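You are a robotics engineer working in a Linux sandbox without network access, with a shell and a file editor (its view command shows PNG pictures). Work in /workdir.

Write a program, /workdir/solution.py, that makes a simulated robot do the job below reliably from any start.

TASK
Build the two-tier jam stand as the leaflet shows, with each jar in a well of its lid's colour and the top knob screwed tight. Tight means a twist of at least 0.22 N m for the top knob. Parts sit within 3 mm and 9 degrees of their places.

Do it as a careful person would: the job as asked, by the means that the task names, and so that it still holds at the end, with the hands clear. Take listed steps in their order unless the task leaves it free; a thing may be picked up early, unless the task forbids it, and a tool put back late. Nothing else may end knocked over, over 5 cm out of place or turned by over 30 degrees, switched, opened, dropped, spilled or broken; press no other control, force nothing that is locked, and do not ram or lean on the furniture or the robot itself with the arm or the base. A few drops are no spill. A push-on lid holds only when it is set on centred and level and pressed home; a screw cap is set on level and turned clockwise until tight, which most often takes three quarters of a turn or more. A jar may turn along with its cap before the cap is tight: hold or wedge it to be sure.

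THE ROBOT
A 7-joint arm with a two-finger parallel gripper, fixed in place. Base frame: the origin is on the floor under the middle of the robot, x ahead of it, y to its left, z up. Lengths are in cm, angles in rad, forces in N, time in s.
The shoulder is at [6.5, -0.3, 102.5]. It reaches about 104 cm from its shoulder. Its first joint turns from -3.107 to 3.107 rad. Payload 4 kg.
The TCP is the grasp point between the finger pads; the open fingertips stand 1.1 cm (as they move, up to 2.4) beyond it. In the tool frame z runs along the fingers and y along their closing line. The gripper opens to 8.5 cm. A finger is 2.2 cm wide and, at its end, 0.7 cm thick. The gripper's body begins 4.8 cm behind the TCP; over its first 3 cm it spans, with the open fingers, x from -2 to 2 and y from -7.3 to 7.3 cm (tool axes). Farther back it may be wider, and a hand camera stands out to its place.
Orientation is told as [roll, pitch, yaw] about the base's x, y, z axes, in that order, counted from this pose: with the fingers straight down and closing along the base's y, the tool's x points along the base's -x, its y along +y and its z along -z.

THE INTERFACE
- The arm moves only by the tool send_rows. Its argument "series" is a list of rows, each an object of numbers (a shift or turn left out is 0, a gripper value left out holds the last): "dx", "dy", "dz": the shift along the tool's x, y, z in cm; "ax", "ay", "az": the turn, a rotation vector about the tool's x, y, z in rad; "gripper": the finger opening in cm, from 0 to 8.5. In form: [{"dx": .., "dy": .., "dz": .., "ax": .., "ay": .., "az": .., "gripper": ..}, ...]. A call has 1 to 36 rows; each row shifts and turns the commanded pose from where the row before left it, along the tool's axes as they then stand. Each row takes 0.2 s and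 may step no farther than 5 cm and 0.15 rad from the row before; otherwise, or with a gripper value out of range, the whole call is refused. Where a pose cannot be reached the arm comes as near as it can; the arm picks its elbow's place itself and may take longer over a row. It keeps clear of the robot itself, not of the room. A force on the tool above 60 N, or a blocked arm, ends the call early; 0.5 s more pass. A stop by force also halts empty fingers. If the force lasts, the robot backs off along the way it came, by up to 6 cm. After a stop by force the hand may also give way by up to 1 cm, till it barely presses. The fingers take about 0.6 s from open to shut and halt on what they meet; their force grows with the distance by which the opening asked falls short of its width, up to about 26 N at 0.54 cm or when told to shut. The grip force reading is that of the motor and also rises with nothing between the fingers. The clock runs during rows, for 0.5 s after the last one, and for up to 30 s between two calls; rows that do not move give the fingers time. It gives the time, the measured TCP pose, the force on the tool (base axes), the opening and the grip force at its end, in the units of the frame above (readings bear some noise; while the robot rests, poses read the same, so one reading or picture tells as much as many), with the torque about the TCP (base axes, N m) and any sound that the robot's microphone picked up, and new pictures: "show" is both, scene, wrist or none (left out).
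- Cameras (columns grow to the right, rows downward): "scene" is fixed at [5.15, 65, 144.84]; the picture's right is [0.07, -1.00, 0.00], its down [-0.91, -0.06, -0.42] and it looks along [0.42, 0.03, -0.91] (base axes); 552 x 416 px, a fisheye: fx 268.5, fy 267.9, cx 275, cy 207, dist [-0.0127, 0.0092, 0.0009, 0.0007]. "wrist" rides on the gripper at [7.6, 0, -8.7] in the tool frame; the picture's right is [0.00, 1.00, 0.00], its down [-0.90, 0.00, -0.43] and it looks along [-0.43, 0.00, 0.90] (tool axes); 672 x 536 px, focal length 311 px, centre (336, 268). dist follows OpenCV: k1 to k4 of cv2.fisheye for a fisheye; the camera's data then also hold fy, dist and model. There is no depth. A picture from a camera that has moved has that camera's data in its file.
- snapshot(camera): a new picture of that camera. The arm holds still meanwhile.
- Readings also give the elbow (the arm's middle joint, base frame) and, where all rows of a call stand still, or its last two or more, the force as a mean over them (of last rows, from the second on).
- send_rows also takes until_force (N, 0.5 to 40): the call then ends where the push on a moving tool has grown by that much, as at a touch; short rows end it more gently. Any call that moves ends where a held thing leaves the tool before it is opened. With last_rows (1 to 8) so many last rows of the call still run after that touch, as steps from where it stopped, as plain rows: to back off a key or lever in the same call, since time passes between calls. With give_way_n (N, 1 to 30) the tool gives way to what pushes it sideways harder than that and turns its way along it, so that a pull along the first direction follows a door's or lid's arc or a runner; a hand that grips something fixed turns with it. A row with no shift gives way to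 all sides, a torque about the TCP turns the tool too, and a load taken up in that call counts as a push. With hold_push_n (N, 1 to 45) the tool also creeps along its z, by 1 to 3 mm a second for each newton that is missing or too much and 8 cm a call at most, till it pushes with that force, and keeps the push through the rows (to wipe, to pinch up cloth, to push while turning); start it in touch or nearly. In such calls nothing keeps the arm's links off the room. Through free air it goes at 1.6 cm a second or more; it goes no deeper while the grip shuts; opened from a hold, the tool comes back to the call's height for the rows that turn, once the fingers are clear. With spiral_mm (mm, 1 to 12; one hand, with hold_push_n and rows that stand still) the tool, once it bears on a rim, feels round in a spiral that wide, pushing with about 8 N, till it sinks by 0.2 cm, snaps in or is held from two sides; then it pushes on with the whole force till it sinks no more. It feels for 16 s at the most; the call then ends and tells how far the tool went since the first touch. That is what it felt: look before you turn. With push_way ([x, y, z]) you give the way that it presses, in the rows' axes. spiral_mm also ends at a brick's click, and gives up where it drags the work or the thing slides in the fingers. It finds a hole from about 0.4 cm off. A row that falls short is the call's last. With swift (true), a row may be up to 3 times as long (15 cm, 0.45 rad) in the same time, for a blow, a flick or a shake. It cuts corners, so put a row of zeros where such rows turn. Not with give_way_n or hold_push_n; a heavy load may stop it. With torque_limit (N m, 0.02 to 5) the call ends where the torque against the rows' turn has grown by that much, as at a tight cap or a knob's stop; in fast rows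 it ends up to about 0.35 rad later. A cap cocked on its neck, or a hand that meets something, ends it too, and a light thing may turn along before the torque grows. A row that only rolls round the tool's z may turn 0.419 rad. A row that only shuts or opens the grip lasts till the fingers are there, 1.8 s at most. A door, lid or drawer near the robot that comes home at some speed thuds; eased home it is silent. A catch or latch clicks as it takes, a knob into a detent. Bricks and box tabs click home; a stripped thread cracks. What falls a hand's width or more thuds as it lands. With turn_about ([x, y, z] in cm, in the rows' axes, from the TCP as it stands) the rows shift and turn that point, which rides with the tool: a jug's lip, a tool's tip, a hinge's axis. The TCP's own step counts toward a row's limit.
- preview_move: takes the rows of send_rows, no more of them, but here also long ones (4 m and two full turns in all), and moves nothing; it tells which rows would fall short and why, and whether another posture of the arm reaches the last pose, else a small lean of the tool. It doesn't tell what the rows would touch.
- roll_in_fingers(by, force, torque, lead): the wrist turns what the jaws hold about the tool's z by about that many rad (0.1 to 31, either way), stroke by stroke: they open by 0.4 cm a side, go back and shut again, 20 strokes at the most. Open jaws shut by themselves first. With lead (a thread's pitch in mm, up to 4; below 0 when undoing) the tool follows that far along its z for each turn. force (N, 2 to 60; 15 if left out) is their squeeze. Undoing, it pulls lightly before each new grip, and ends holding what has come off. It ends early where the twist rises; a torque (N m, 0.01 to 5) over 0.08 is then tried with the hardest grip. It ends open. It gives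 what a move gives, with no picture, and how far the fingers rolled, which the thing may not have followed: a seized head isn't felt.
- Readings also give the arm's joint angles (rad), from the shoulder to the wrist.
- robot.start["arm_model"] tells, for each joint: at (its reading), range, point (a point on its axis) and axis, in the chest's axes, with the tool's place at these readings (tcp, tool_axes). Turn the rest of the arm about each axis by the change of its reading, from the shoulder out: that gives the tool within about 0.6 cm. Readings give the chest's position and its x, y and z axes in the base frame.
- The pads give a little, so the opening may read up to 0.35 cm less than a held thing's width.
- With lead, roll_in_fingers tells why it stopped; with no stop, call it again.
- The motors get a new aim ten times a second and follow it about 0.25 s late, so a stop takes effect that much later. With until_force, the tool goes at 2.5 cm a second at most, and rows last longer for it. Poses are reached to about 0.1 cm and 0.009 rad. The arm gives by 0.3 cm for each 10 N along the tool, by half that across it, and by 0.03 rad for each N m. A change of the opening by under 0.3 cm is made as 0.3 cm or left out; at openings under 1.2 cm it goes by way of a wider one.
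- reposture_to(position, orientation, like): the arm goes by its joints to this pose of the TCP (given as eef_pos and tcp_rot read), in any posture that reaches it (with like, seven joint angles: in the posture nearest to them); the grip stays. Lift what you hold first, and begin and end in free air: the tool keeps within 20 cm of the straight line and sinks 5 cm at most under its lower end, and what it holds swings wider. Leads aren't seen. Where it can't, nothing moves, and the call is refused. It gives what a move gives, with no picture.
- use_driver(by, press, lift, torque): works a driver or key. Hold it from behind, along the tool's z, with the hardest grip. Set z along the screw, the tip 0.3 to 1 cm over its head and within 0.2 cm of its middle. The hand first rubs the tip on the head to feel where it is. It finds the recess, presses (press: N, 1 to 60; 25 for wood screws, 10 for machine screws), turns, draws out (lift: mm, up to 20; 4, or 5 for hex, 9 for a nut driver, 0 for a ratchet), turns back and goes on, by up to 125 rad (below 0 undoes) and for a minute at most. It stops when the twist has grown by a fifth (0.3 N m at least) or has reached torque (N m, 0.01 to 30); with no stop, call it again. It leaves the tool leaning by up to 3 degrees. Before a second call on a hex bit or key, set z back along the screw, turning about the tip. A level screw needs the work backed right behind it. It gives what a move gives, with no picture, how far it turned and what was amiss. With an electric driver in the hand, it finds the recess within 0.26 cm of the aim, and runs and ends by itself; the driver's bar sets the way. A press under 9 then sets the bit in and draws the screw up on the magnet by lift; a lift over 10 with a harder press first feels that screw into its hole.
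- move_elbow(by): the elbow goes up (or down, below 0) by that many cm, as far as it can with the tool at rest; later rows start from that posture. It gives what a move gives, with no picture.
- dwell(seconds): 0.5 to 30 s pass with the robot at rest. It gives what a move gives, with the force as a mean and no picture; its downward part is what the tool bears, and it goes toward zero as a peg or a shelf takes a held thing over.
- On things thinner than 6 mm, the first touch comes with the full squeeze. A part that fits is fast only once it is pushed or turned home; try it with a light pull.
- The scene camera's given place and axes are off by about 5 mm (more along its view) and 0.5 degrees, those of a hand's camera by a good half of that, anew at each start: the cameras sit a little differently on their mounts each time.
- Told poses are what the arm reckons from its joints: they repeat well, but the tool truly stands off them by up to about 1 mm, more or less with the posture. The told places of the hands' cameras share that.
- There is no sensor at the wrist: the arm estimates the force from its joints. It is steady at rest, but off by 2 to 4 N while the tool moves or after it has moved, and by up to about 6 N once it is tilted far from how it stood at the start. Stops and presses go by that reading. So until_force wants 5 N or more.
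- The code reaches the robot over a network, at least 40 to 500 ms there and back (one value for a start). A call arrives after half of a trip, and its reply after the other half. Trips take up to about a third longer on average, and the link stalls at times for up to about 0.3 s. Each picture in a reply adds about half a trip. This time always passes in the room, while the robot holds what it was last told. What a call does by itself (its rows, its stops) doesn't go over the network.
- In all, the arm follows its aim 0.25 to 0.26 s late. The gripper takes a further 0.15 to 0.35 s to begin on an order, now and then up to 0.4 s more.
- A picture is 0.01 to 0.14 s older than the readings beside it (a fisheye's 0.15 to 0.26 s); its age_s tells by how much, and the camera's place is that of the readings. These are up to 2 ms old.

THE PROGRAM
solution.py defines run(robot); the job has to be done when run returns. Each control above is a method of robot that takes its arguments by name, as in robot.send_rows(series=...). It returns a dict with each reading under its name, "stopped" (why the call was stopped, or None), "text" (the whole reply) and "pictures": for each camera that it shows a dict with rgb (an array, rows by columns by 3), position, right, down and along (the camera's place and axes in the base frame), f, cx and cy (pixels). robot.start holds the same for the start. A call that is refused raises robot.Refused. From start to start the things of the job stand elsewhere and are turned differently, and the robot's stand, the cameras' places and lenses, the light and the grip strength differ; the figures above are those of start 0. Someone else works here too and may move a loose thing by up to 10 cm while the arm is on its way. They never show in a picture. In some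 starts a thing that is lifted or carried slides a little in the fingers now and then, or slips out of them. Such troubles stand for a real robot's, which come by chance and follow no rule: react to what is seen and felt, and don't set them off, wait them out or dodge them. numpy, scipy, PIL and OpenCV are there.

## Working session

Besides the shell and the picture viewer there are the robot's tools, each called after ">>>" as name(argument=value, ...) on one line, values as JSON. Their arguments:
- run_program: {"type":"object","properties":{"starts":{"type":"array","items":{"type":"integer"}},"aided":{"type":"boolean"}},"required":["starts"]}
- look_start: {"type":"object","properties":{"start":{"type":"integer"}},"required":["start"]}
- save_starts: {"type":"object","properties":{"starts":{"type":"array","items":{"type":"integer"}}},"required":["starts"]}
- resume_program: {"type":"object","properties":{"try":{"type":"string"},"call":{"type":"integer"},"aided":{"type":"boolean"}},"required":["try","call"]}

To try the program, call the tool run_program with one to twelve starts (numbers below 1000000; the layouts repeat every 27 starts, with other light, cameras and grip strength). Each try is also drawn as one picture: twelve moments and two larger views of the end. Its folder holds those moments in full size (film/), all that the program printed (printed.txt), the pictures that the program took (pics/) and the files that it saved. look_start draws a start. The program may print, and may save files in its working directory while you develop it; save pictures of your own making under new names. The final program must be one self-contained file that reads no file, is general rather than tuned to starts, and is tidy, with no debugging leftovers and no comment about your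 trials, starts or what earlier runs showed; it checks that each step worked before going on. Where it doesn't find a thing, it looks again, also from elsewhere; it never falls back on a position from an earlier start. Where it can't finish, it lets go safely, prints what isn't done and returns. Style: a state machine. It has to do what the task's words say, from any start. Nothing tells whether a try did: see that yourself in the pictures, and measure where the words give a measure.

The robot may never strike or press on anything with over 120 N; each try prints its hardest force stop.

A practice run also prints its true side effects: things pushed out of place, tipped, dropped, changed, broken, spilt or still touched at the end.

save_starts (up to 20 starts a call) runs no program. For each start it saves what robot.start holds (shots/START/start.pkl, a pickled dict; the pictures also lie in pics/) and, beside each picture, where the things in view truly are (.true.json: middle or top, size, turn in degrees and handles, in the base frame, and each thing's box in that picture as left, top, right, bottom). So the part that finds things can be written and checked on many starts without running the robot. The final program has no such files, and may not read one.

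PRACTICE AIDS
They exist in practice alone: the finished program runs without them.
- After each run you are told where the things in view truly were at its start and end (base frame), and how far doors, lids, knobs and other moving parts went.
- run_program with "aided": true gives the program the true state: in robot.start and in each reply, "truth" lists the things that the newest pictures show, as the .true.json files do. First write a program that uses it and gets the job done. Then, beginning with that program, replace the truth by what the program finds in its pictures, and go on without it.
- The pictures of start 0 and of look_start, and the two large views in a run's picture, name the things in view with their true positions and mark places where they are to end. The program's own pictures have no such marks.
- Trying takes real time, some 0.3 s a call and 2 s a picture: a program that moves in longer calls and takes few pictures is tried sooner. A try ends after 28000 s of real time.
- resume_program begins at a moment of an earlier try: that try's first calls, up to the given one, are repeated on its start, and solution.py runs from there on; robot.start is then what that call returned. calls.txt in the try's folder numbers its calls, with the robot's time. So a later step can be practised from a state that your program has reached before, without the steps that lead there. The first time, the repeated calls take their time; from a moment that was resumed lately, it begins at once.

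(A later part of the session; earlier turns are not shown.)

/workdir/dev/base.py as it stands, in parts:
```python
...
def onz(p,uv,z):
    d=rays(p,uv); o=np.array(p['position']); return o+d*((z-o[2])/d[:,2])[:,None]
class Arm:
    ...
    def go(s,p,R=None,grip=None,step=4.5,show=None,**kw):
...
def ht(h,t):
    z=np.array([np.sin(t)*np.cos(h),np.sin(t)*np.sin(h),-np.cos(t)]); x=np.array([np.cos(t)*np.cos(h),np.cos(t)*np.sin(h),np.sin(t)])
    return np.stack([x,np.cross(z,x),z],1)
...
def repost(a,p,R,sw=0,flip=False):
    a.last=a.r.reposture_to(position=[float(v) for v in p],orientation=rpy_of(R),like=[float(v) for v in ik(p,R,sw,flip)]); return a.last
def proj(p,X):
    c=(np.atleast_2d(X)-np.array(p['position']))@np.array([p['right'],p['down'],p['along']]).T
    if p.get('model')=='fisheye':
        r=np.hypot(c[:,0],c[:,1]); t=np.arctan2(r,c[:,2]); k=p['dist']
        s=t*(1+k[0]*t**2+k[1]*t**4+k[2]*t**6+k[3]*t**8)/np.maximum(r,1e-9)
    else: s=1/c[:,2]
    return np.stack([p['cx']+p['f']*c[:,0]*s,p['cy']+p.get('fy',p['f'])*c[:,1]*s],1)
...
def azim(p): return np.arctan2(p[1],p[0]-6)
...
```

View /workdir/pics/a.png

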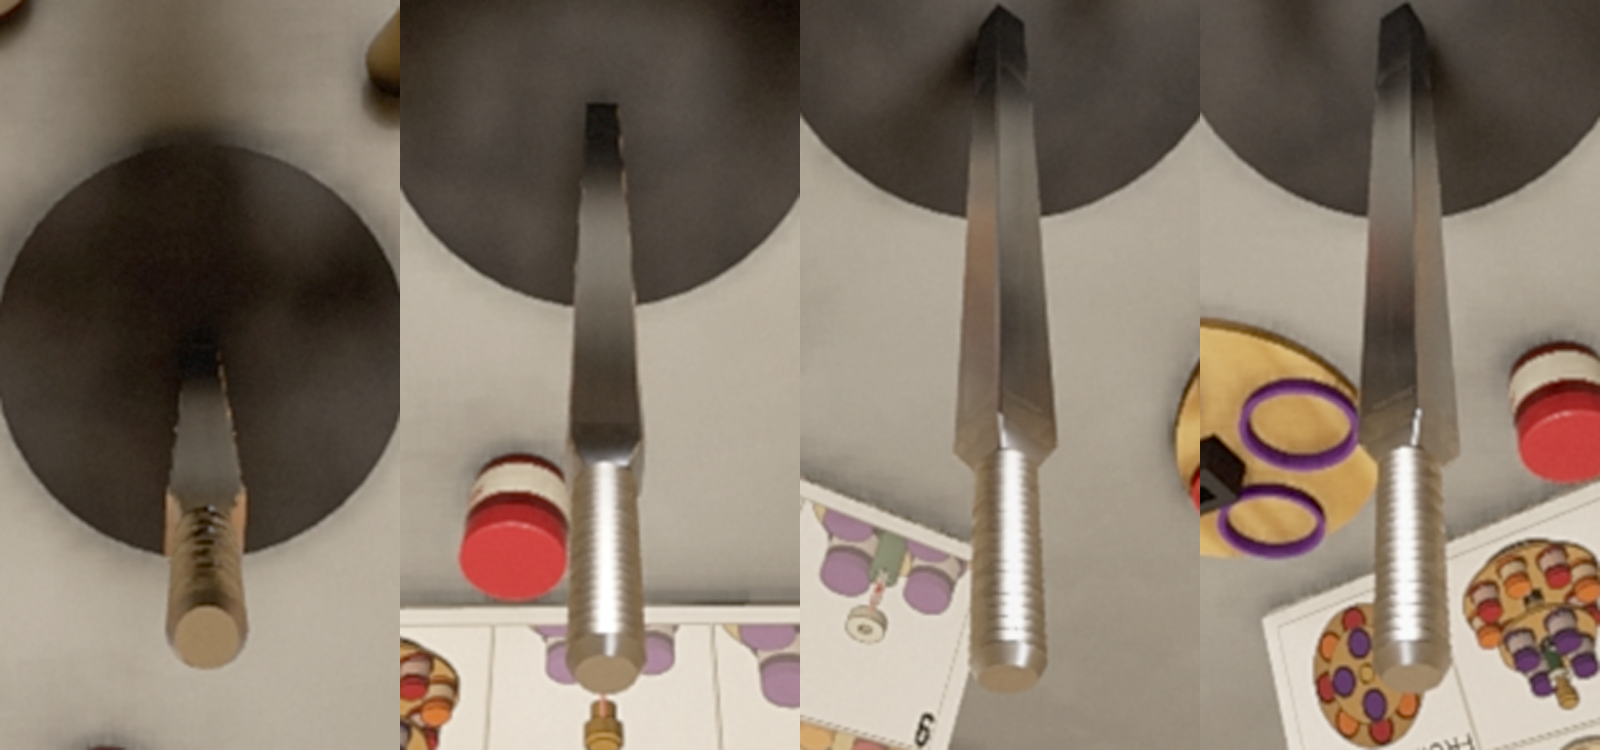

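View /workdir/pics/b.png

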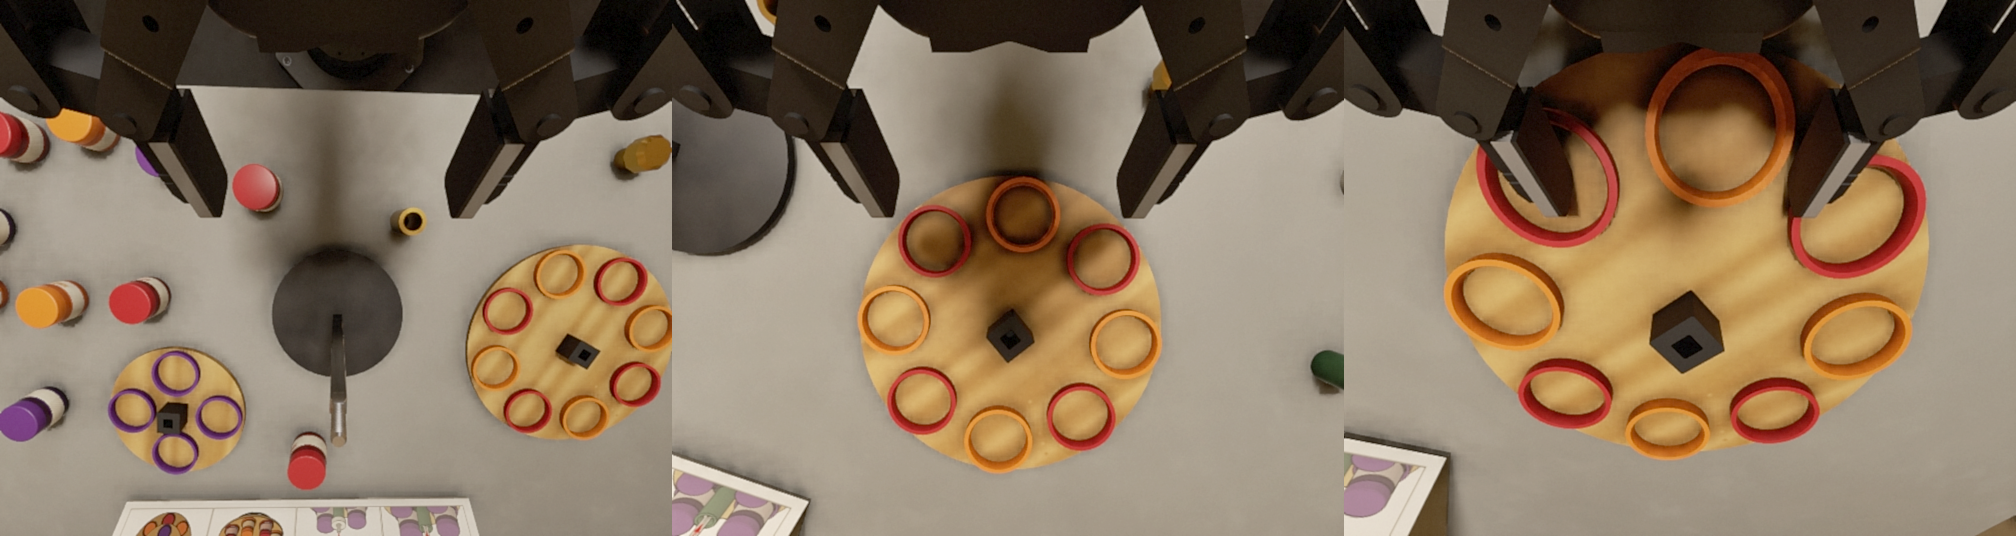

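```bash
cd /workdir; cat dev/base.py > solution.py; cat >> solution.py <<'EOF'
def run(robot):
    a=Arm(robot); shots=[]
    def P(r,az,z): return [6+r*np.cos(az),r*np.sin(az),z]
    p=a.p.copy(); p[2]=111; a.go(p)
    first=True
    for az in np.radians([-15,8,31,54,77,100]):
        if first: repost(a,P(45,az,108),ht(az,.5)); first=False
        else: a.go(P(45,az,108),ht(az,.5))
        a.last=robot.send_rows(series=[{}],show='wrist'); shots.append(a.last)
    pickle.dump(shots,open('shots.pkl','wb'))
EOF
```

```text
(no output)
```

>>> run_program(starts=[2,7,10,13,15,19], aided=true)

```text
start 2: the program ran to its end; ended at 29 s after 13 calls; force stops 0; side effects: none; picture: runs/009_start2/film.png
truly, at the start (base frame, cm): jam stand foot middle [64.9, 28.3, 84.3], turned 14.0 degrees; large tier middle [64.4, 65.9, 75.4], turned 89.0 degrees; small tier middle [63.9, 3.4, 75.4], turned -106.0 degrees; strawberry jam jar middle [38.5, -9.2, 76.1], turned 71.0 degrees; marmalade jar middle [69.4, -11.0, 76.1], turned 52.0 degrees; strawberry jam jar middle [48.3, 27.7, 76.1], turned -1.0 degrees; marmalade jar middle [48.9, 4.1, 76.1], turned 81.0 degrees; strawberry jam jar middle [44.9, -23.7, 76.1], turned 135.0 degrees; marmalade jar middle [43.1, 21.1, 76.1], turned 37.0 degrees; strawberry jam jar middle [41.0, 3.1, 76.1], turned -24.0 degrees; marmalade jar middle [40.8, 31.7, 76.1], turned -15.0 degrees; grape jelly jar middle [50.2, 21.3, 76.1], turned 175.0 degrees; grape jelly jar middle [47.9, -9.4, 76.1], turned -159.0 degrees; grape jelly jar middle [49.6, 11.7, 76.1], turned -172.0 degrees; grape jelly jar middle [52.8, -21.8, 76.1], turned -131.0 degrees; short black sleeve middle [46.7, 48.2, 75.0], turned -150.0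 degrees
truly, at the end (base frame, cm): jam stand foot middle [64.9, 28.3, 84.3], turned 14.0 degrees; large tier middle [64.4, 65.9, 75.4], turned 89.0 degrees; small tier middle [63.9, 3.4, 75.4], turned -106.0 degrees; strawberry jam jar middle [38.5, -9.2, 76.1], turned 71.0 degrees; marmalade jar middle [69.4, -11.0, 76.1], turned 52.0 degrees; strawberry jam jar middle [48.3, 27.7, 76.1], turned -1.0 degrees; marmalade jar middle [48.9, 4.1, 76.1], turned 81.0 degrees; strawberry jam jar middle [44.9, -23.7, 76.1], turned 135.0 degrees; marmalade jar middle [43.1, 21.1, 76.1], turned 37.0 degrees; strawberry jam jar middle [41.0, 3.1, 76.1], turned -24.0 degrees; marmalade jar middle [40.8, 31.7, 76.1], turned -15.0 degrees; grape jelly jar middle [50.2, 21.3, 76.1], turned 175.0 degrees; grape jelly jar middle [47.9, -9.4, 76.1], turned -159.0 degrees; grape jelly jar middle [49.6, 11.7, 76.1], turned -172.0 degrees; grape jelly jar middle [52.8, -21.8, 76.1], turned -131.0 degrees; short black sleeve middle [46.7, 48.2, 75.0], turned -150.0 degrees

start 7: the program ran to its end; ended at 28 s after 13 calls; force stops 0; side effects: none; picture: runs/009_start7/film.png
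truly, at the start (base frame, cm): jam stand foot middle [55.9, 52.1, 84.3], turned -114.0 degrees; large tier middle [37.9, 72.2, 75.4], turned -124.0 degrees; small tier middle [89.0, 27.6, 75.4], turned 109.0 degrees; strawberry jam jar middle [76.4, -3.3, 76.1], turned 171.0 degrees; marmalade jar middle [64.4, 21.1, 76.1], turned 58.0 degrees; strawberry jam jar middle [40.3, 46.6, 76.1], turned -10.0 degrees; marmalade jar middle [54.5, 25.5, 76.1], turned 126.0 degrees; strawberry jam jar middle [59.5, 15.4, 76.1], turned -136.0 degrees; marmalade jar middle [68.7, 34.9, 76.1], turned 27.0 degrees; strawberry jam jar middle [66.0, 11.3, 76.1], turned 89.0 degrees; marmalade jar middle [96.9, 7.6, 76.1], turned 146.0 degrees; grape jelly jar middle [43.4, 37.9, 76.1], turned -83.0 degrees; grape jelly jar middle [72.9, 5.3, 76.1], turned -89.0 degrees; grape jelly jar middle [62.8, 30.2, 76.1], turned 139.0 degrees; grape jelly jar middle [72.5, 23.8, 76.1], turned -35.0 degrees; short black sleeve middle [15.8, 57.4, 75.0], turned 11.0 degrees
truly, at the end (base frame, cm): jam stand foot middle [55.9, 52.1, 84.3], turned -114.0 degrees; large tier middle [37.9, 72.2, 75.4], turned -124.0 degrees; small tier middle [89.0, 27.6, 75.4], turned 109.0 degrees; strawberry jam jar middle [76.4, -3.3, 76.1], turned 171.0 degrees; marmalade jar middle [64.4, 21.1, 76.1], turned 58.0 degrees; strawberry jam jar middle [40.3, 46.6, 76.1], turned -10.0 degrees; marmalade jar middle [54.5, 25.5, 76.1], turned 126.0 degrees; strawberry jam jar middle [59.5, 15.4, 76.1], turned -136.0 degrees; marmalade jar middle [68.7, 34.9, 76.1], turned 27.0 degrees; strawberry jam jar middle [66.0, 11.3, 76.1], turned 89.0 degrees; marmalade jar middle [96.9, 7.6, 76.1], turned 146.0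 degrees; grape jelly jar middle [43.4, 37.9, 76.1], turned -83.0 degrees; grape jelly jar middle [72.9, 5.3, 76.1], turned -89.0 degrees; grape jelly jar middle [62.8, 30.2, 76.1], turned 139.0 degrees; grape jelly jar middle [72.5, 23.8, 76.1], turned -35.0 degrees; short black sleeve middle [15.8, 57.4, 75.0], turned 11.0 degrees

start 10: the program ran to its end; ended at 26 s after 13 calls; force stops 0; side effects: none; picture: runs/009_start10/film.png
truly, at the start (base frame, cm): jam stand foot middle [22.0, 42.9, 84.3], turned 63.0 degrees; large tier middle [17.6, 73.4, 75.4], turned 45.0 degrees; small tier middle [54.2, 45.4, 75.4], turned -40.0 degrees; strawberry jam jar middle [37.5, 39.3, 76.1], turned -131.0 degrees; marmalade jar middle [69.5, 42.4, 76.1], turned 88.0 degrees; strawberry jam jar middle [37.8, 30.7, 76.1], turned 53.0 degrees; marmalade jar middle [42.4, 25.1, 76.1], turned -43.0 degrees; strawberry jam jar middle [28.7, 59.0, 76.1], turned 60.0 degrees; marmalade jar middle [51.5, 22.0, 76.1], turned -37.0 degrees; strawberry jam jar middle [63.8, 24.2, 76.1], turned -110.0 degrees; marmalade jar middle [34.7, 23.8, 76.1], turned -35.0 degrees; grape jelly jar middle [7.9, 50.1, 76.1], turned 55.0 degrees; grape jelly jar middle [53.2, 8.8, 76.1], turned -27.0 degrees; grape jelly jar middle [31.1, 32.8, 76.1], turned -52.0 degrees; grape jelly jar middle [44.9, 14.2, 76.1], turned 163.0 degrees; short black sleeve middle [-1.6, 52.4, 75.0], turned -31.0 degrees
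truly, at the end (base frame, cm): jam stand foot middle [22.0, 42.9, 84.3], turned 63.0 degrees; large tier middle [17.6, 73.4, 75.4], turned 45.0 degrees; small tier middle [54.2, 45.4, 75.4], turned -40.0 degrees; strawberry jam jar middle [37.5, 39.3, 76.1], turned -131.0 degrees; marmalade jar middle [69.5, 42.4, 76.1], turned 88.0 degrees; strawberry jam jar middle [37.8, 30.7, 76.1], turned 53.0 degrees; marmalade jar middle [42.4, 25.1, 76.1], turned -43.0 degrees; strawberry jam jar middle [28.7, 59.0, 76.1], turned 60.0 degrees; marmalade jar middle [51.5, 22.0, 76.1], turned -37.0 degrees; strawberry jam jar middle [63.8, 24.2, 76.1], turned -110.0 degrees; marmalade jar middle [34.7, 23.8, 76.1], turned -35.0 degrees; grape jelly jar middle [7.9, 50.1, 76.1], turned 55.0 degrees; grape jelly jar middle [53.2, 8.8, 76.1], turned -27.0 degrees; grape jelly jar middle [31.1, 32.8, 76.1], turned -52.0 degrees; grape jelly jar middle [44.9, 14.2, 76.1], turned 163.0 degrees; short black sleeve middle [-1.6, 52.4, 75.0], turned -31.0 degrees

start 13: the program ran to its end; ended at 29 s after 13 calls; force stops 0; side effects: none; picture: runs/009_start13/film.png
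truly, at the start (base frame, cm): jam stand foot middle [49.6, 47.9, 84.3], turned -143.0 degrees; large tier middle [24.9, 65.0, 75.4], turned 33.0 degrees; small tier middle [73.8, 32.3, 75.4], turned -129.0 degrees; strawberry jam jar middle [82.2, 19.1, 76.1], turned 133.0 degrees; marmalade jar middle [76.4, -1.7, 76.1], turned -123.0 degrees; strawberry jam jar middle [57.0, 26.7, 76.1], turned 6.0 degrees; marmalade jar middle [61.5, 19.8, 76.1], turned -44.0 degrees; strawberry jam jar middle [68.4, 47.2, 76.1], turned 7.0 degrees; marmalade jar middle [68.6, 16.4, 76.1], turned -136.0 degrees; strawberry jam jar middle [71.8, 5.4, 76.1], turned 4.0 degrees; marmalade jar middle [39.0, 32.5, 76.1], turned 43.0 degrees; grape jelly jar middle [49.6, 20.6, 76.1], turned -30.0 degrees; grape jelly jar middle [80.2, 8.2, 76.1], turned -35.0 degrees; grape jelly jar middle [47.5, 29.1, 76.1], turned 102.0 degrees; grape jelly jar middle [61.7, 38.2, 76.1], turned -124.0 degrees; short black sleeve middle [37.3, 53.0, 75.0], turned 78.0 degrees
truly, at the end (base frame, cm): jam stand foot middle [49.6, 47.9, 84.3], turned -143.0 degrees; large tier middle [24.9, 65.0, 75.4], turned 33.0 degrees; small tier middle [73.8, 32.3, 75.4], turned -129.0 degrees; strawberry jam jar middle [82.2, 19.1, 76.1], turned 133.0 degrees; marmalade jar middle [76.4, -1.7, 76.1], turned -123.0 degrees; strawberry jam jar middle [57.0, 26.7, 76.1], turned 6.0 degrees; marmalade jar middle [61.5, 19.8, 76.1], turned -44.0 degrees; strawberry jam jar middle [68.4, 47.2, 76.1], turned 7.0 degrees; marmalade jar middle [68.6, 16.4, 76.1], turned -136.0 degrees; strawberry jam jar middle [71.8, 5.4, 76.1], turned 4.0 degrees; marmalade jar middle [39.0, 32.5, 76.1], turned 43.0 degrees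; grape jelly jar middle [49.6, 20.6, 76.1], turned -30.0 degrees; grape jelly jar middle [80.2, 8.2, 76.1], turned -35.0 degrees; grape jelly jar middle [47.5, 29.1, 76.1], turned 102.0 degrees; grape jelly jar middle [61.7, 38.2, 76.1], turned -124.0 degrees; short black sleeve middle [37.3, 53.0, 75.0], turned 78.0 degrees

start 15: the program ran to its end; ended at 22 s after 13 calls; force stops 0; side effects: none; picture: runs/009_start15/film.png
truly, at the start (base frame, cm): jam stand foot middle [53.9, 41.9, 84.3], turned -128.0 degrees; large tier middle [28.9, 55.4, 75.4], turned 170.0 degrees; small tier middle [72.8, 17.7, 75.4], turned -139.0 degrees; strawberry jam jar middle [66.1, -9.6, 76.1], turned -66.0 degrees; marmalade jar middle [89.5, 15.1, 76.1], turned 116.0 degrees; strawberry jam jar middle [40.5, 19.9, 76.1], turned 32.0 degrees; marmalade jar middle [63.9, 0.4, 76.1], turned -96.0 degrees; strawberry jam jar middle [48.5, 17.5, 76.1], turned 39.0 degrees; marmalade jar middle [32.2, 24.8, 76.1], turned 32.0 degrees; strawberry jam jar middle [44.6, 11.3, 76.1], turned -105.0 degrees; marmalade jar middle [85.3, 5.9, 76.1], turned -23.0 degrees; grape jelly jar middle [56.4, 14.8, 76.1], turned 112.0 degrees; grape jelly jar middle [80.6, -13.5, 76.1], turned 98.0 degrees; grape jelly jar middle [65.5, 33.6, 76.1], turned 123.0 degrees; grape jelly jar middle [57.0, 24.5, 76.1], turned -114.0 degrees; short black sleeve middle [41.5, 32.3, 75.0], turned 173.0 degrees
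truly, at the end (base frame, cm): jam stand foot middle [53.9, 41.9, 84.3], turned -128.0 degrees; large tier middle [28.9, 55.4, 75.4], turned 170.0 degrees; small tier middle [72.8, 17.7, 75.4], turned -139.0 degrees; strawberry jam jar middle [66.1, -9.6, 76.1], turned -66.0 degrees; marmalade jar middle [89.5, 15.1, 76.1], turned 116.0 degrees; strawberry jam jar middle [40.5, 19.9, 76.1], turned 32.0 degrees; marmalade jar middle [63.9, 0.4, 76.1], turned -96.0 degrees; strawberry jam jar middle [48.5, 17.5, 76.1], turned 39.0 degrees; marmalade jar middle [32.2, 24.8, 76.1], turned 32.0 degrees; strawberry jam jar middle [44.6, 11.3, 76.1], turned -105.0 degrees; marmalade jar middle [85.3, 5.9, 76.1], turned -23.0 degrees; grape jelly jar middle [56.4, 14.8, 76.1], turned 112.0 degrees; grape jelly jar middle [80.6, -13.5, 76.1], turned 98.0 degrees; grape jelly jar middle [65.5, 33.6, 76.1], turned 123.0 degrees; grape jelly jar middle [57.0, 24.5, 76.1], turned -114.0 degrees; short black sleeve middle [41.5, 32.3, 75.0], turned 173.0 degrees

start 19: the program ran to its end; ended at 26 s after 13 calls; force stops 0; side effects: none; picture: runs/009_start19/film.png
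truly, at the start (base frame, cm): jam stand foot middle [59.2, 8.1, 84.3], turned -84.0 degrees; large tier middle [53.3, 36.6, 75.4], turned -85.0 degrees; small tier middle [73.0, -15.0, 75.4], turned -76.0 degrees; strawberry jam jar middle [61.3, -42.2, 76.1], turned 80.0 degrees; marmalade jar middle [60.1, -24.5, 76.1], turned -139.0 degrees; strawberry jam jar middle [73.7, 7.5, 76.1], turned -176.0 degrees; marmalade jar middle [42.7, -14.4, 76.1], turned -66.0 degrees; strawberry jam jar middle [58.2, -5.8, 76.1], turned 33.0 degrees; marmalade jar middle [80.7, -28.8, 76.1], turned -176.0 degrees; strawberry jam jar middle [55.6, -35.8, 76.1], turned -148.0 degrees; marmalade jar middle [47.2, -22.5, 76.1], turned 111.0 degrees; grape jelly jar middle [47.2, -4.4, 76.1], turned -65.0 degrees; grape jelly jar middle [47.4, -35.5, 76.1], turned -112.0 degrees; grape jelly jar middle [74.5, -0.6, 76.1], turned -86.0 degrees; grape jelly jar middle [52.1, -14.5, 76.1], turned 74.0 degrees; short black sleeve middle [38.6, 13.0, 75.0], turned -66.0 degrees
truly, at the end (base frame, cm): jam stand foot middle [59.2, 8.1, 84.3], turned -84.0 degrees; large tier middle [53.3, 36.6, 75.4], turned -85.0 degrees; small tier middle [73.0, -15.0, 75.4], turned -76.0 degrees; strawberry jam jar middle [61.3, -42.2, 76.1], turned 80.0 degrees; marmalade jar middle [60.1, -24.5, 76.1], turned -139.0 degrees; strawberry jam jar middle [73.7, 7.5, 76.1], turned -176.0 degrees; marmalade jar middle [42.7, -14.4, 76.1], turned -66.0 degrees; strawberry jam jar middle [58.2, -5.8, 76.1], turned 33.0 degrees; marmalade jar middle [80.7, -28.8, 76.1], turned -176.0 degrees; strawberry jam jar middle [55.6, -35.8, 76.1], turned -148.0 degrees; marmalade jar middle [47.2, -22.5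, 76.1], turned 111.0 degrees; grape jelly jar middle [47.2, -4.4, 76.1], turned -65.0 degrees; grape jelly jar middle [47.4, -35.5, 76.1], turned -112.0 degrees; grape jelly jar middle [74.5, -0.6, 76.1], turned -86.0 degrees; grape jelly jar middle [52.1, -14.5, 76.1], turned 74.0 degrees; short black sleeve middle [38.6, 13.0, 75.0], turned -66.0 degrees
```

```bash
cd /workdir; python3 -c "
import pickle,cv2,numpy as np,sys
rows=[]
for s,ii in ((7,(1,3,4)),(10,(2,3,5)),(15,(1,2,4))):
    S=pickle.load(open(f'runs/009_start{s}/shots.pkl','rb'))
    rows.append(np.hstack([S[i]['pictures']['wrist']['rgb'][:490,:,::-1] for i in ii]))
cv2.imwrite('pics/a.png',np.vstack(rows))
"
```

```text
(no output)
```

View /workdir/pics/a.png

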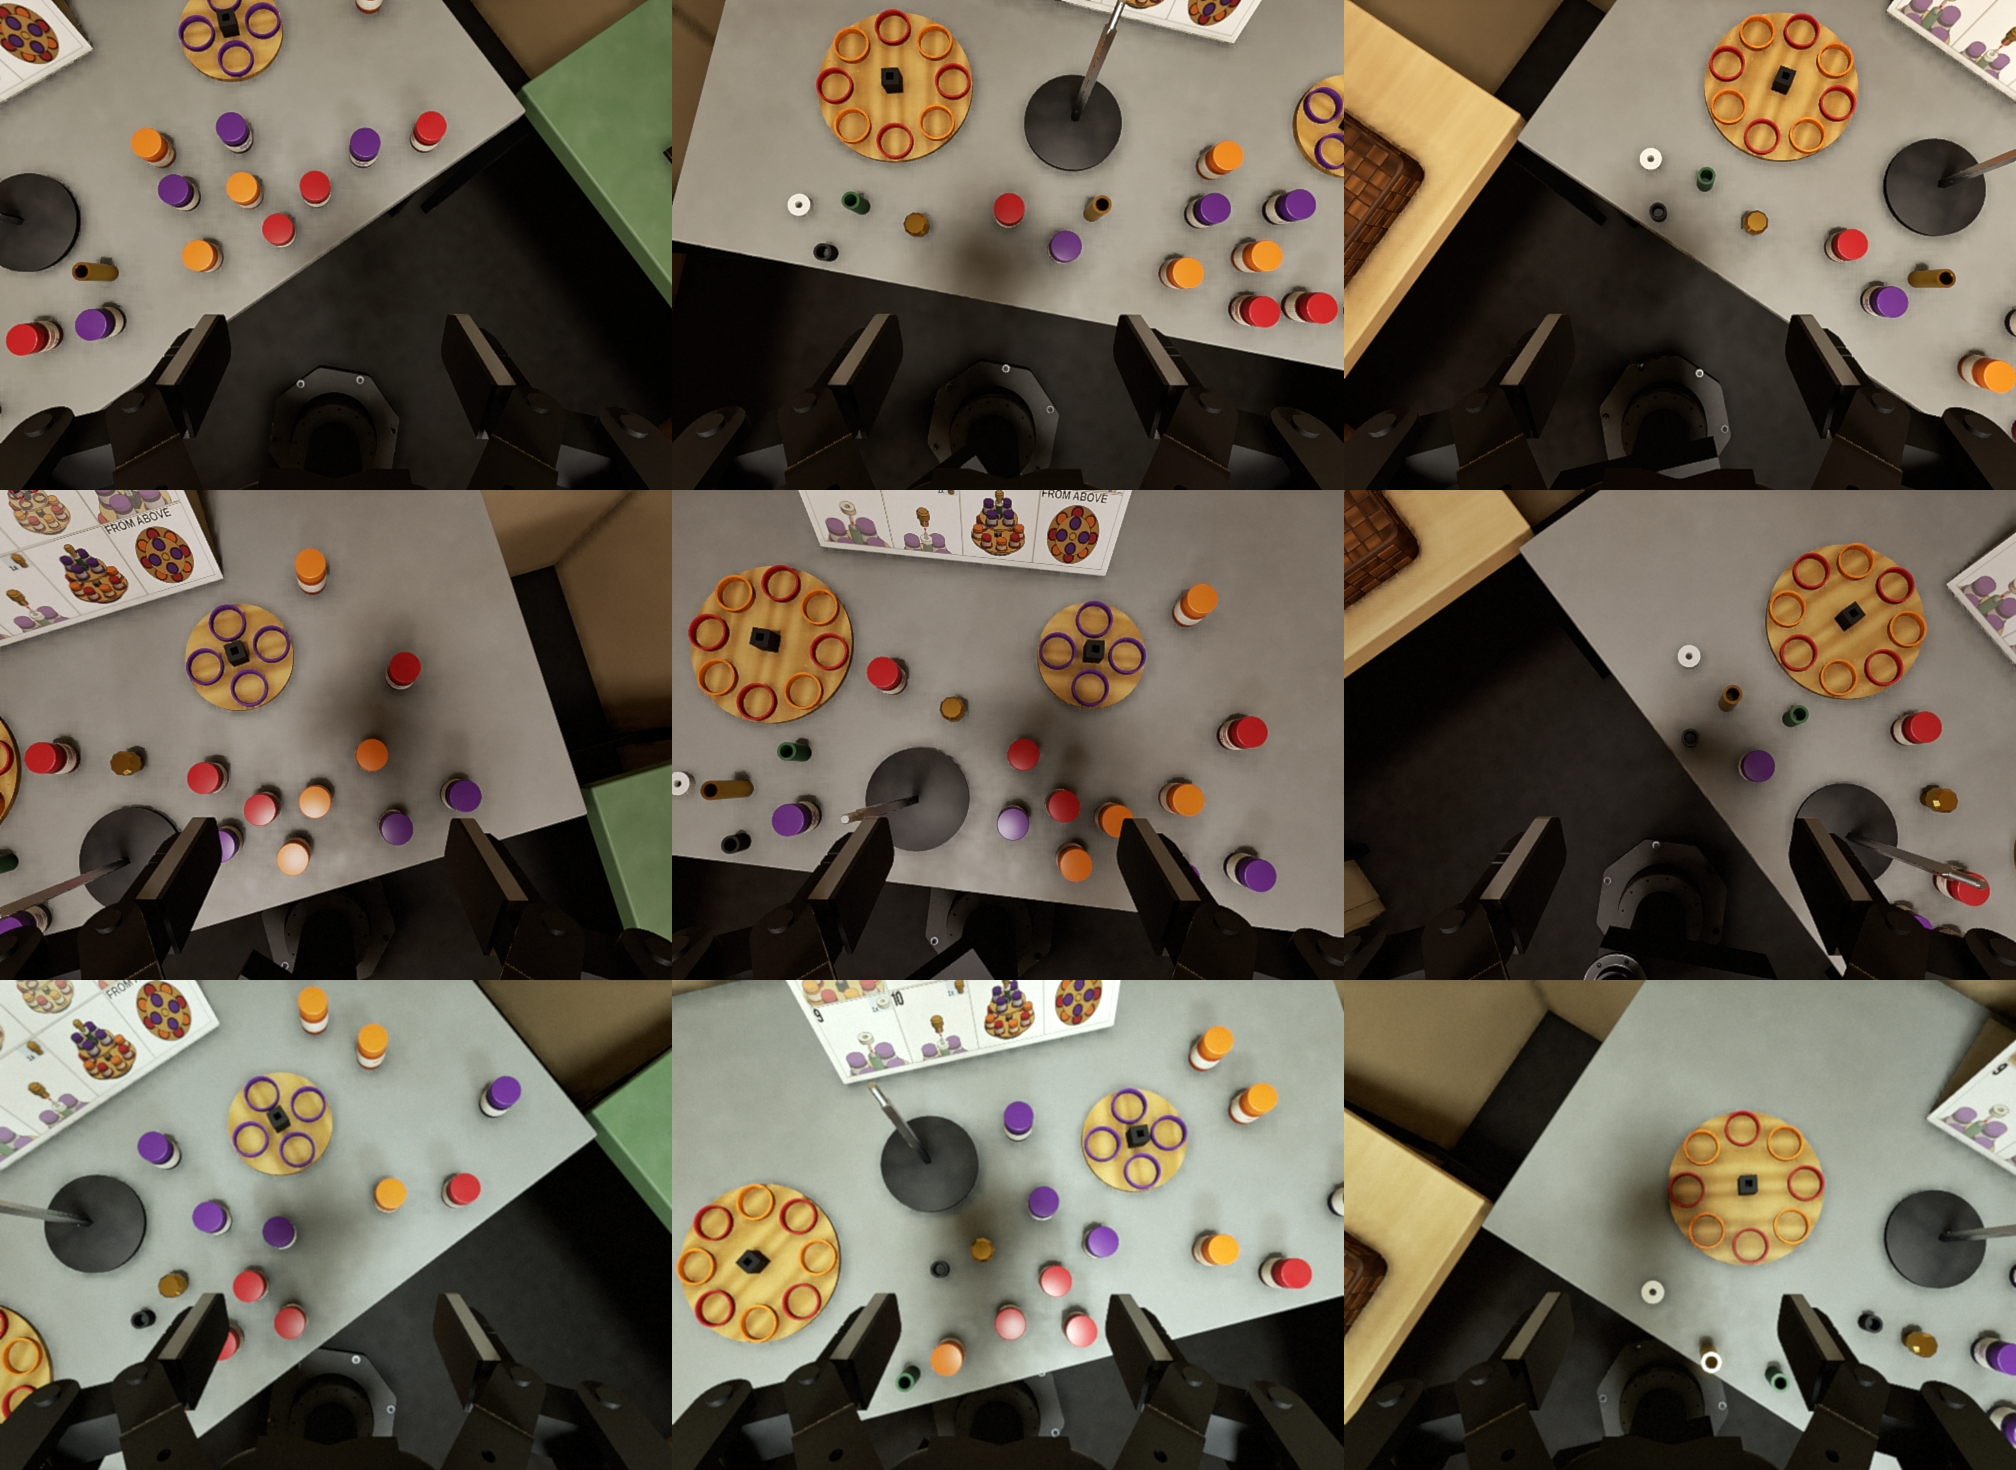

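```bash
cd /workdir; cat > dev/col.py <<'EOF'
import pickle,cv2,numpy as np,sys,json
sys.path.insert(0,'dev'); from base import *
def table(rgb):
    x=rgb[:310:4,::4].reshape(-1,3).astype(float); v=x.max(1); s=1-x.min(1)/np.maximum(v,1)
    x=x[(s<.25)&(v>70)]; return np.median(x,0)
acc={}
for s in (2,7,10,13,15,19):
    S=pickle.load(open(f'runs/009_start{s}/shots.pkl','rb')); T=json.load(open(f'shots/{s}/pics/000_scene.true.json'))['things']
    print(s,[table(x['pictures']['wrist']['rgb']).astype(int).tolist() for x in S])
    for x in S:
        p=x['pictures']['wrist']; w=table(p['rgb']); im=cv2.GaussianBlur(p['rgb'].astype(np.float32),(0,0),1)/w.astype(np.float32); hsv=cv2.cvtColor(im,cv2.COLOR_RGB2HSV)
        for t in T:
            c=np.array(t['centre']); c[2]=t['foot_top_z'][1]; pts=[c]
            if 'tier' in t['name']: c[2]=74.6; pts=[c+[3.8*np.cos(a),3.8*np.sin(a),0] for a in np.arange(4)*1.57+np.radians(t['yaw']+45)]
            if 'foot' in t['name']: c[2]=75; pts=[c+[4*np.cos(a),4*np.sin(a),0] for a in np.arange(4)*1.57]
            for u,v in proj(p,np.array(pts)):
                if 0<u<671 and 0<v<305: h=hsv[int(v),int(u)].copy(); h[0]=(h[0]+120)%360-120; acc.setdefault(t['name'],[]).append(h)
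for k,v in acc.items(): print(k,len(v),np.percentile(v,[1,10,50,90,99],axis=0).T.round(2).tolist())
EOF
python3 dev/col.py
```

```text
2 [[140, 131, 119], [144, 134, 120], [143, 135, 122], [147, 138, 125], [146, 137, 124], [159, 150, 136]]
7 [[155, 146, 131], [155, 147, 131], [168, 159, 142], [159, 150, 133], [168, 159, 140], [164, 154, 137]]
10 [[138, 128, 116], [128, 117, 105], [137, 127, 114], [132, 122, 109], [149, 138, 125], [136, 126, 114]]
13 [[153, 142, 121], [156, 144, 123], [161, 149, 127], [155, 143, 121], [152, 140, 119], [158, 146, 123]]
15 [[190, 198, 184], [166, 174, 161], [175, 181, 167], [176, 183, 167], [156, 161, 147], [144, 150, 136]]
19 [[158, 145, 124], [155, 141, 120], [162, 148, 126], [155, 142, 119], [154, 141, 119], [162, 148, 126]]
jam stand foot 79 [[-102.59, -27.35, 22.13, 44.1, 230.01], [0.0, 0.01, 0.05, 0.25, 0.59], [0.13, 0.22, 0.36, 0.51, 0.57]]
small tier 81 [[-79.43, 28.41, 36.13, 39.77, 41.14], [0.32, 0.46, 0.54, 0.62, 0.66], [0.42, 0.88, 1.1, 1.23, 1.28]]
marmalade jar 48 [[23.68, 30.57, 34.1, 35.91, 38.96], [0.36, 0.77, 0.81, 0.85, 0.91], [1.09, 1.33, 1.44, 1.49, 1.53]]
grape jelly jar 47 [[-89.19, -86.33, -84.44, -81.13, -70.35], [0.43, 0.55, 0.65, 0.68, 0.7], [0.39, 0.64, 0.92, 1.06, 1.2]]
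strawberry jam jar 49 [[-3.11, -2.13, -1.21, -0.38, -0.01], [0.49, 0.72, 0.78, 0.8, 0.85], [0.93, 1.11, 1.22, 1.29, 1.35]]
short black sleeve 15 [[-106.93, -45.24, 32.86, 195.22, 213.56], [0.02, 0.03, 0.12, 0.32, 0.37], [0.01, 0.02, 0.13, 0.43, 0.51]]
large tier 82 [[35.31, 39.24, 40.67, 43.23, 44.51], [0.44, 0.45, 0.5, 0.55, 0.61], [1.06, 1.24, 1.31, 1.36, 1.39]]
```

```bash
cd /workdir; python3 - <<'EOF'
import sys; sys.path.insert(0,'dev')
from base import *
import json
L={7:(3,dict(washer=(126,204,.8),green=(183,203,1.7),black=(154,251,1),knob=(243,223,2.5),brass=(427,208,2.6))),
10:(5,dict(washer=(344,166,.8),brass=(387,206,2.6),green=(452,226,1.7),black=(346,248,1),knob=(596,309,2.5))),
15:(4,dict(washer=(308,312,.8),brass=(367,378,3.6),green=(433,397,1.7),black=(526,343,1),knob=(575,363,2.5)))}
D={}
for s,(i,d) in L.items():
    p=pickle.load(open(f'runs/009_start{s}/shots.pkl','rb'))[i]['pictures']['wrist']
    D[s]={k:onz(p,v[:2],74+v[2])[0,:2].round(1).tolist() for k,v in d.items()}
D[0]=dict(washer=[6.1,66.4],green=[12.6,79.1],black=[8.5,58],knob=[17.5,54.7],brass=[38.5,43])
K={round(pickle.load(open(f'shots/{s}/start.pkl','rb'))['eef_pos'][0]*10+pickle.load(open(f'shots/{s}/start.pkl','rb'))['eef_pos'][1]):D[s] for s in D}
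open('dev/known.py','w').write('KNOWN='+repr(K)+'\n'); print(K)
EOF
cat dev/base.py dev/known.py > solution.py; cat >> solution.py <<'EOF'
def tip(w): return 2.4-5.7+np.sqrt(5.7**2-(w/2-.65)**2)
def run(robot):
    a=Arm(robot); shots=[]
    e=robot.start['eef_pos']; K=KNOWN[min(KNOWN,key=lambda k:abs(k-e[0]*10-e[1]))]
    T=robot.start['truth']; T=T['things'] if isinstance(T,dict) else T
    def shot(tag):
        a.last=robot.send_rows(series=[{}],show='wrist'); a.last['tag']=tag; shots.append(a.last)
    def at(xy,z,h,t):
        R=ht(h,t); return np.array([xy[0],xy[1],z])-1.5*R[:,2],R
    def high(xy):
        az=azim(xy); r=min(np.hypot(xy[0]-6,xy[1]),62); return at([6+r*np.cos(az),r*np.sin(az)],108,az,.5)
    p=a.p.copy(); p[2]=111; a.go(p)
    f=[t for t in T if 'foot' in t['name']][0]['centre']; az=azim(f)
    repost(a,*high(f))
    for dh,t,back,z in ((0,.5,0,100),(0,.93,3,99),(0,.93,8,97),(.7,.93,8,97),(-.7,.93,8,97),(.35,.93,8,97)):
        h=az+dh; repost(a,*at([f[0]-back*np.cos(h),f[1]-back*np.sin(h)],z+3,h,t)); a.go(a.last['eef_pos']-np.array([0,0,3])); shot('post')
        a.go(a.last['eef_pos']+np.array([0,0,4]))
    for n,xy in K.items():
        repost(a,*high(xy)); az=azim(xy); t=.5 if np.hypot(xy[0]-6,xy[1])<76 else .65
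        a.go(*at(xy,88,az,t),grip=8.5); shot(n)
        a.go(*at(xy,82,az,t)); shot(n)
        if n!='brass' or 1:
            a.go(*at(xy,88,az,t)); a.go(*at(np.array(xy)-2*np.array([np.cos(az),np.sin(az)]),84,az,.93)); shot(n)
        a.go(*high(xy))
    for t in [t for t in T if 'tier' in t['name']]+[t for t in T if 'jar' in t['name']][:9:4]:
        xy=t['centre']; az=azim(xy); repost(a,*high(xy))
        a.go(*at(np.array(xy[:2])-2*np.array([np.cos(az),np.sin(az)]),99,az,.75)); shot(t['name'])
        if np.hypot(xy[0]-f[0],xy[1]-f[1])>17: a.go(*at(xy,86,az,.75)); shot(t['name'])
        a.go(*high(xy))
    for s in shots: s.pop('truth')
    pickle.dump(shots,open('shots.pkl','wb'))
EOF
```

```text
{546: {'washer': [16.6, 65.4], 'green': [23.5, 60.3], 'black': [16.1, 57.3], 'knob': [28.8, 52.7], 'brass': [50.6, 39.4]}, 457: {'washer': [-3.9, 64.1], 'brass': [3.0, 58.9], 'green': [12.6, 57.9], 'black': [-1.6, 52.3], 'knob': [33.5, 49.7]}, 475: {'washer': [11.8, 43.5], 'brass': [17.8, 33.6], 'green': [26.1, 28.5], 'black': [40.8, 32.5], 'knob': [45.7, 28.9]}, 286: {'washer': [6.1, 66.4], 'green': [12.6, 79.1], 'black': [8.5, 58], 'knob': [17.5, 54.7], 'brass': [38.5, 43]}}
```

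>>> run_program(starts=[0,7,15], aided=true)

```text
start 0: the program ran to its end; ended at 178 s after 99 calls; force stops 0; side effects: none; picture: runs/010_start0/film.png
truly, at the start (base frame, cm): jam stand foot middle [50.6, 45.5, 84.3], turned -46.0 degrees; large tier middle [34.6, 66.5, 75.4], turned -164.0 degrees; small tier middle [72.1, 40.8, 75.4], turned 41.0 degrees; strawberry jam jar middle [60.4, 10.1, 76.1], turned 100.0 degrees; marmalade jar middle [66.9, 3.2, 76.1], turned 111.0 degrees; strawberry jam jar middle [63.7, 29.5, 76.1], turned -18.0 degrees; marmalade jar middle [54.2, 14.5, 76.1], turned -13.0 degrees; strawberry jam jar middle [64.6, 55.0, 76.1], turned 44.0 degrees; marmalade jar middle [70.6, 23.4, 76.1], turned -33.0 degrees; strawberry jam jar middle [46.7, 30.5, 76.1], turned -21.0 degrees; marmalade jar middle [76.5, 16.7, 76.1], turned 21.0 degrees; grape jelly jar middle [50.8, 22.2, 76.1], turned -25.0 degrees; grape jelly jar middle [69.9, 12.8, 76.1], turned -69.0 degrees; grape jelly jar middle [77.2, 2.8, 76.1], turned -3.0 degrees; grape jelly jar middle [82.2, 29.6, 76.1], turned 81.0 degrees; short black sleeve middle [8.5, 58.0, 75.0], turned -19.0 degrees
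truly, at the end (base frame, cm): jam stand foot middle [50.6, 45.5, 84.3], turned -46.0 degrees; large tier middle [34.6, 66.5, 75.4], turned -164.0 degrees; small tier middle [72.1, 40.8, 75.4], turned 41.0 degrees; strawberry jam jar middle [60.4, 10.1, 76.1], turned 100.0 degrees; marmalade jar middle [66.9, 3.2, 76.1], turned 111.0 degrees; strawberry jam jar middle [63.7, 29.5, 76.1], turned -18.0 degrees; marmalade jar middle [54.2, 14.5, 76.1], turned -13.0 degrees; strawberry jam jar middle [64.6, 55.0, 76.1], turned 44.0 degrees; marmalade jar middle [70.6, 23.4, 76.1], turned -33.0 degrees; strawberry jam jar middle [46.7, 30.5, 76.1], turned -21.0 degrees; marmalade jar middle [76.5, 16.7, 76.1], turned 21.0 degrees; grape jelly jar middle [50.8, 22.2, 76.1], turned -25.0 degrees; grape jelly jar middle [69.9, 12.8, 76.1], turned -69.0 degrees; grape jelly jar middle [77.2, 2.8, 76.1], turned -3.0 degrees; grape jelly jar middle [82.2, 29.6, 76.1], turned 81.0 degrees; short black sleeve middle [8.5, 58.0, 75.0], turned -19.0 degrees

start 7: the program ran to its end; ended at 200 s after 101 calls; force stops 0; side effects: none; picture: runs/010_start7/film.png
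truly, at the start (base frame, cm): jam stand foot middle [55.9, 52.1, 84.3], turned -114.0 degrees; large tier middle [37.9, 72.2, 75.4], turned -124.0 degrees; small tier middle [89.0, 27.6, 75.4], turned 109.0 degrees; strawberry jam jar middle [76.4, -3.3, 76.1], turned 171.0 degrees; marmalade jar middle [64.4, 21.1, 76.1], turned 58.0 degrees; strawberry jam jar middle [40.3, 46.6, 76.1], turned -10.0 degrees; marmalade jar middle [54.5, 25.5, 76.1], turned 126.0 degrees; strawberry jam jar middle [59.5, 15.4, 76.1], turned -136.0 degrees; marmalade jar middle [68.7, 34.9, 76.1], turned 27.0 degrees; strawberry jam jar middle [66.0, 11.3, 76.1], turned 89.0 degrees; marmalade jar middle [96.9, 7.6, 76.1], turned 146.0 degrees; grape jelly jar middle [43.4, 37.9, 76.1], turned -83.0 degrees; grape jelly jar middle [72.9, 5.3, 76.1], turned -89.0 degrees; grape jelly jar middle [62.8, 30.2, 76.1], turned 139.0 degrees; grape jelly jar middle [72.5, 23.8, 76.1], turned -35.0 degrees; short black sleeve middle [15.8, 57.4, 75.0], turned 11.0 degrees
truly, at the end (base frame, cm): jam stand foot middle [50.0, 55.8, 84.3], turned -115.0 degrees; large tier middle [37.9, 72.2, 75.4], turned -124.0 degrees; small tier middle [89.0, 27.6, 75.4], turned 109.0 degrees; strawberry jam jar middle [76.4, -3.3, 76.1], turned 171.0 degrees; marmalade jar middle [64.4, 21.1, 76.1], turned 58.0 degrees; strawberry jam jar middle [40.3, 46.6, 76.1], turned -10.0 degrees; marmalade jar middle [54.5, 25.5, 76.1], turned 126.0 degrees; strawberry jam jar middle [59.5, 15.4, 76.1], turned -136.0 degrees; marmalade jar middle [68.7, 34.9, 76.1], turned 27.0 degrees; strawberry jam jar middle [66.0, 11.3, 76.1], turned 89.0 degrees; marmalade jar middle [96.9, 7.6, 76.1], turned 146.0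 degrees; grape jelly jar middle [43.4, 37.9, 76.1], turned -83.0 degrees; grape jelly jar middle [72.9, 5.3, 76.1], turned -89.0 degrees; grape jelly jar middle [62.8, 30.2, 76.1], turned 139.0 degrees; grape jelly jar middle [72.5, 23.8, 76.1], turned -35.0 degrees; short black sleeve middle [15.8, 57.4, 75.0], turned 11.0 degrees

start 15: the program ran to its end; ended at 209 s after 101 calls; force stops 0; side effects: none; picture: runs/010_start15/film.png
truly, at the start (base frame, cm): jam stand foot middle [53.9, 41.9, 84.3], turned -128.0 degrees; large tier middle [28.9, 55.4, 75.4], turned 170.0 degrees; small tier middle [72.8, 17.7, 75.4], turned -139.0 degrees; strawberry jam jar middle [66.1, -9.6, 76.1], turned -66.0 degrees; marmalade jar middle [89.5, 15.1, 76.1], turned 116.0 degrees; strawberry jam jar middle [40.5, 19.9, 76.1], turned 32.0 degrees; marmalade jar middle [63.9, 0.4, 76.1], turned -96.0 degrees; strawberry jam jar middle [48.5, 17.5, 76.1], turned 39.0 degrees; marmalade jar middle [32.2, 24.8, 76.1], turned 32.0 degrees; strawberry jam jar middle [44.6, 11.3, 76.1], turned -105.0 degrees; marmalade jar middle [85.3, 5.9, 76.1], turned -23.0 degrees; grape jelly jar middle [56.4, 14.8, 76.1], turned 112.0 degrees; grape jelly jar middle [80.6, -13.5, 76.1], turned 98.0 degrees; grape jelly jar middle [65.5, 33.6, 76.1], turned 123.0 degrees; grape jelly jar middle [57.0, 24.5, 76.1], turned -114.0 degrees; short black sleeve middle [41.5, 32.3, 75.0], turned 173.0 degrees
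truly, at the end (base frame, cm): jam stand foot middle [53.9, 41.9, 84.3], turned -128.0 degrees; large tier middle [28.9, 55.4, 75.4], turned 170.0 degrees; small tier middle [72.8, 17.7, 75.4], turned -139.0 degrees; strawberry jam jar middle [66.1, -9.6, 76.1], turned -66.0 degrees; marmalade jar middle [89.5, 15.1, 76.1], turned 116.0 degrees; strawberry jam jar middle [40.5, 19.9, 76.1], turned 32.0 degrees; marmalade jar middle [63.9, 0.4, 76.1], turned -96.0 degrees; strawberry jam jar middle [48.5, 17.5, 76.1], turned 39.0 degrees; marmalade jar middle [32.2, 24.8, 76.1], turned 32.0 degrees; strawberry jam jar middle [44.6, 11.3, 76.1], turned -105.0 degrees; marmalade jar middle [85.3, 5.9, 76.1], turned -23.0 degrees; grape jelly jar middle [56.4, 14.8, 76.1], turned 112.0 degrees; grape jelly jar middle [80.6, -13.5, 76.1], turned 98.0 degrees; grape jelly jar middle [65.5, 33.6, 76.1], turned 123.0 degrees; grape jelly jar middle [57.0, 24.5, 76.1], turned -114.0 degrees; short black sleeve middle [41.5, 32.3, 75.0], turned 173.0 degrees
```

```bash
cd /workdir; cat > dev/mont.py <<'EOF'
import pickle,cv2,numpy as np,sys
sys.path.insert(0,'dev'); from base import *
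exec(open('dev/known.py').read())
rows=[]
for s,k in ((0,286),(7,546),(15,475)):
    S=pickle.load(open(f'runs/010_start{s}/shots.pkl','rb')); row=[]
    for n in ('black','green','brass','washer','knob'):
        X=[x for x in S if x['tag']==n]
        for x in X[1:]:
            p=x['pictures']['wrist']; u,v=proj(p,np.array(KNOWN[k][n]+[75.5]))[0]
            row.append(cv2.resize(cv2.getRectSubPix(p['rgb'][:,:,::-1].copy(),(95,110),(u,v)),None,fx=2,fy=2,interpolation=cv2.INTER_CUBIC))
    rows.append(np.hstack(row))
S=pickle.load(open(f'runs/010_start7/shots.pkl','rb'))
row=[]
for x in [S[i] for i in (0,1,2,3,4,5,18,19)]:
    p=x['pictures']['wrist']; im=p['rgb'][:,:,::-1].copy(); cv2.circle(im,tuple(proj(p,np.array([55.9,52.1,75]))[0].astype(int).tolist()),9,(0,255,0),3); row.append(cv2.resize(im,(237,190)))
rows.append(np.pad(np.hstack(row),((0,0),(0,4),(0,0))))
cv2.imwrite('pics/a.png',np.vstack(rows))
EOF
python3 dev/mont.py
```

```text
(no output)
```

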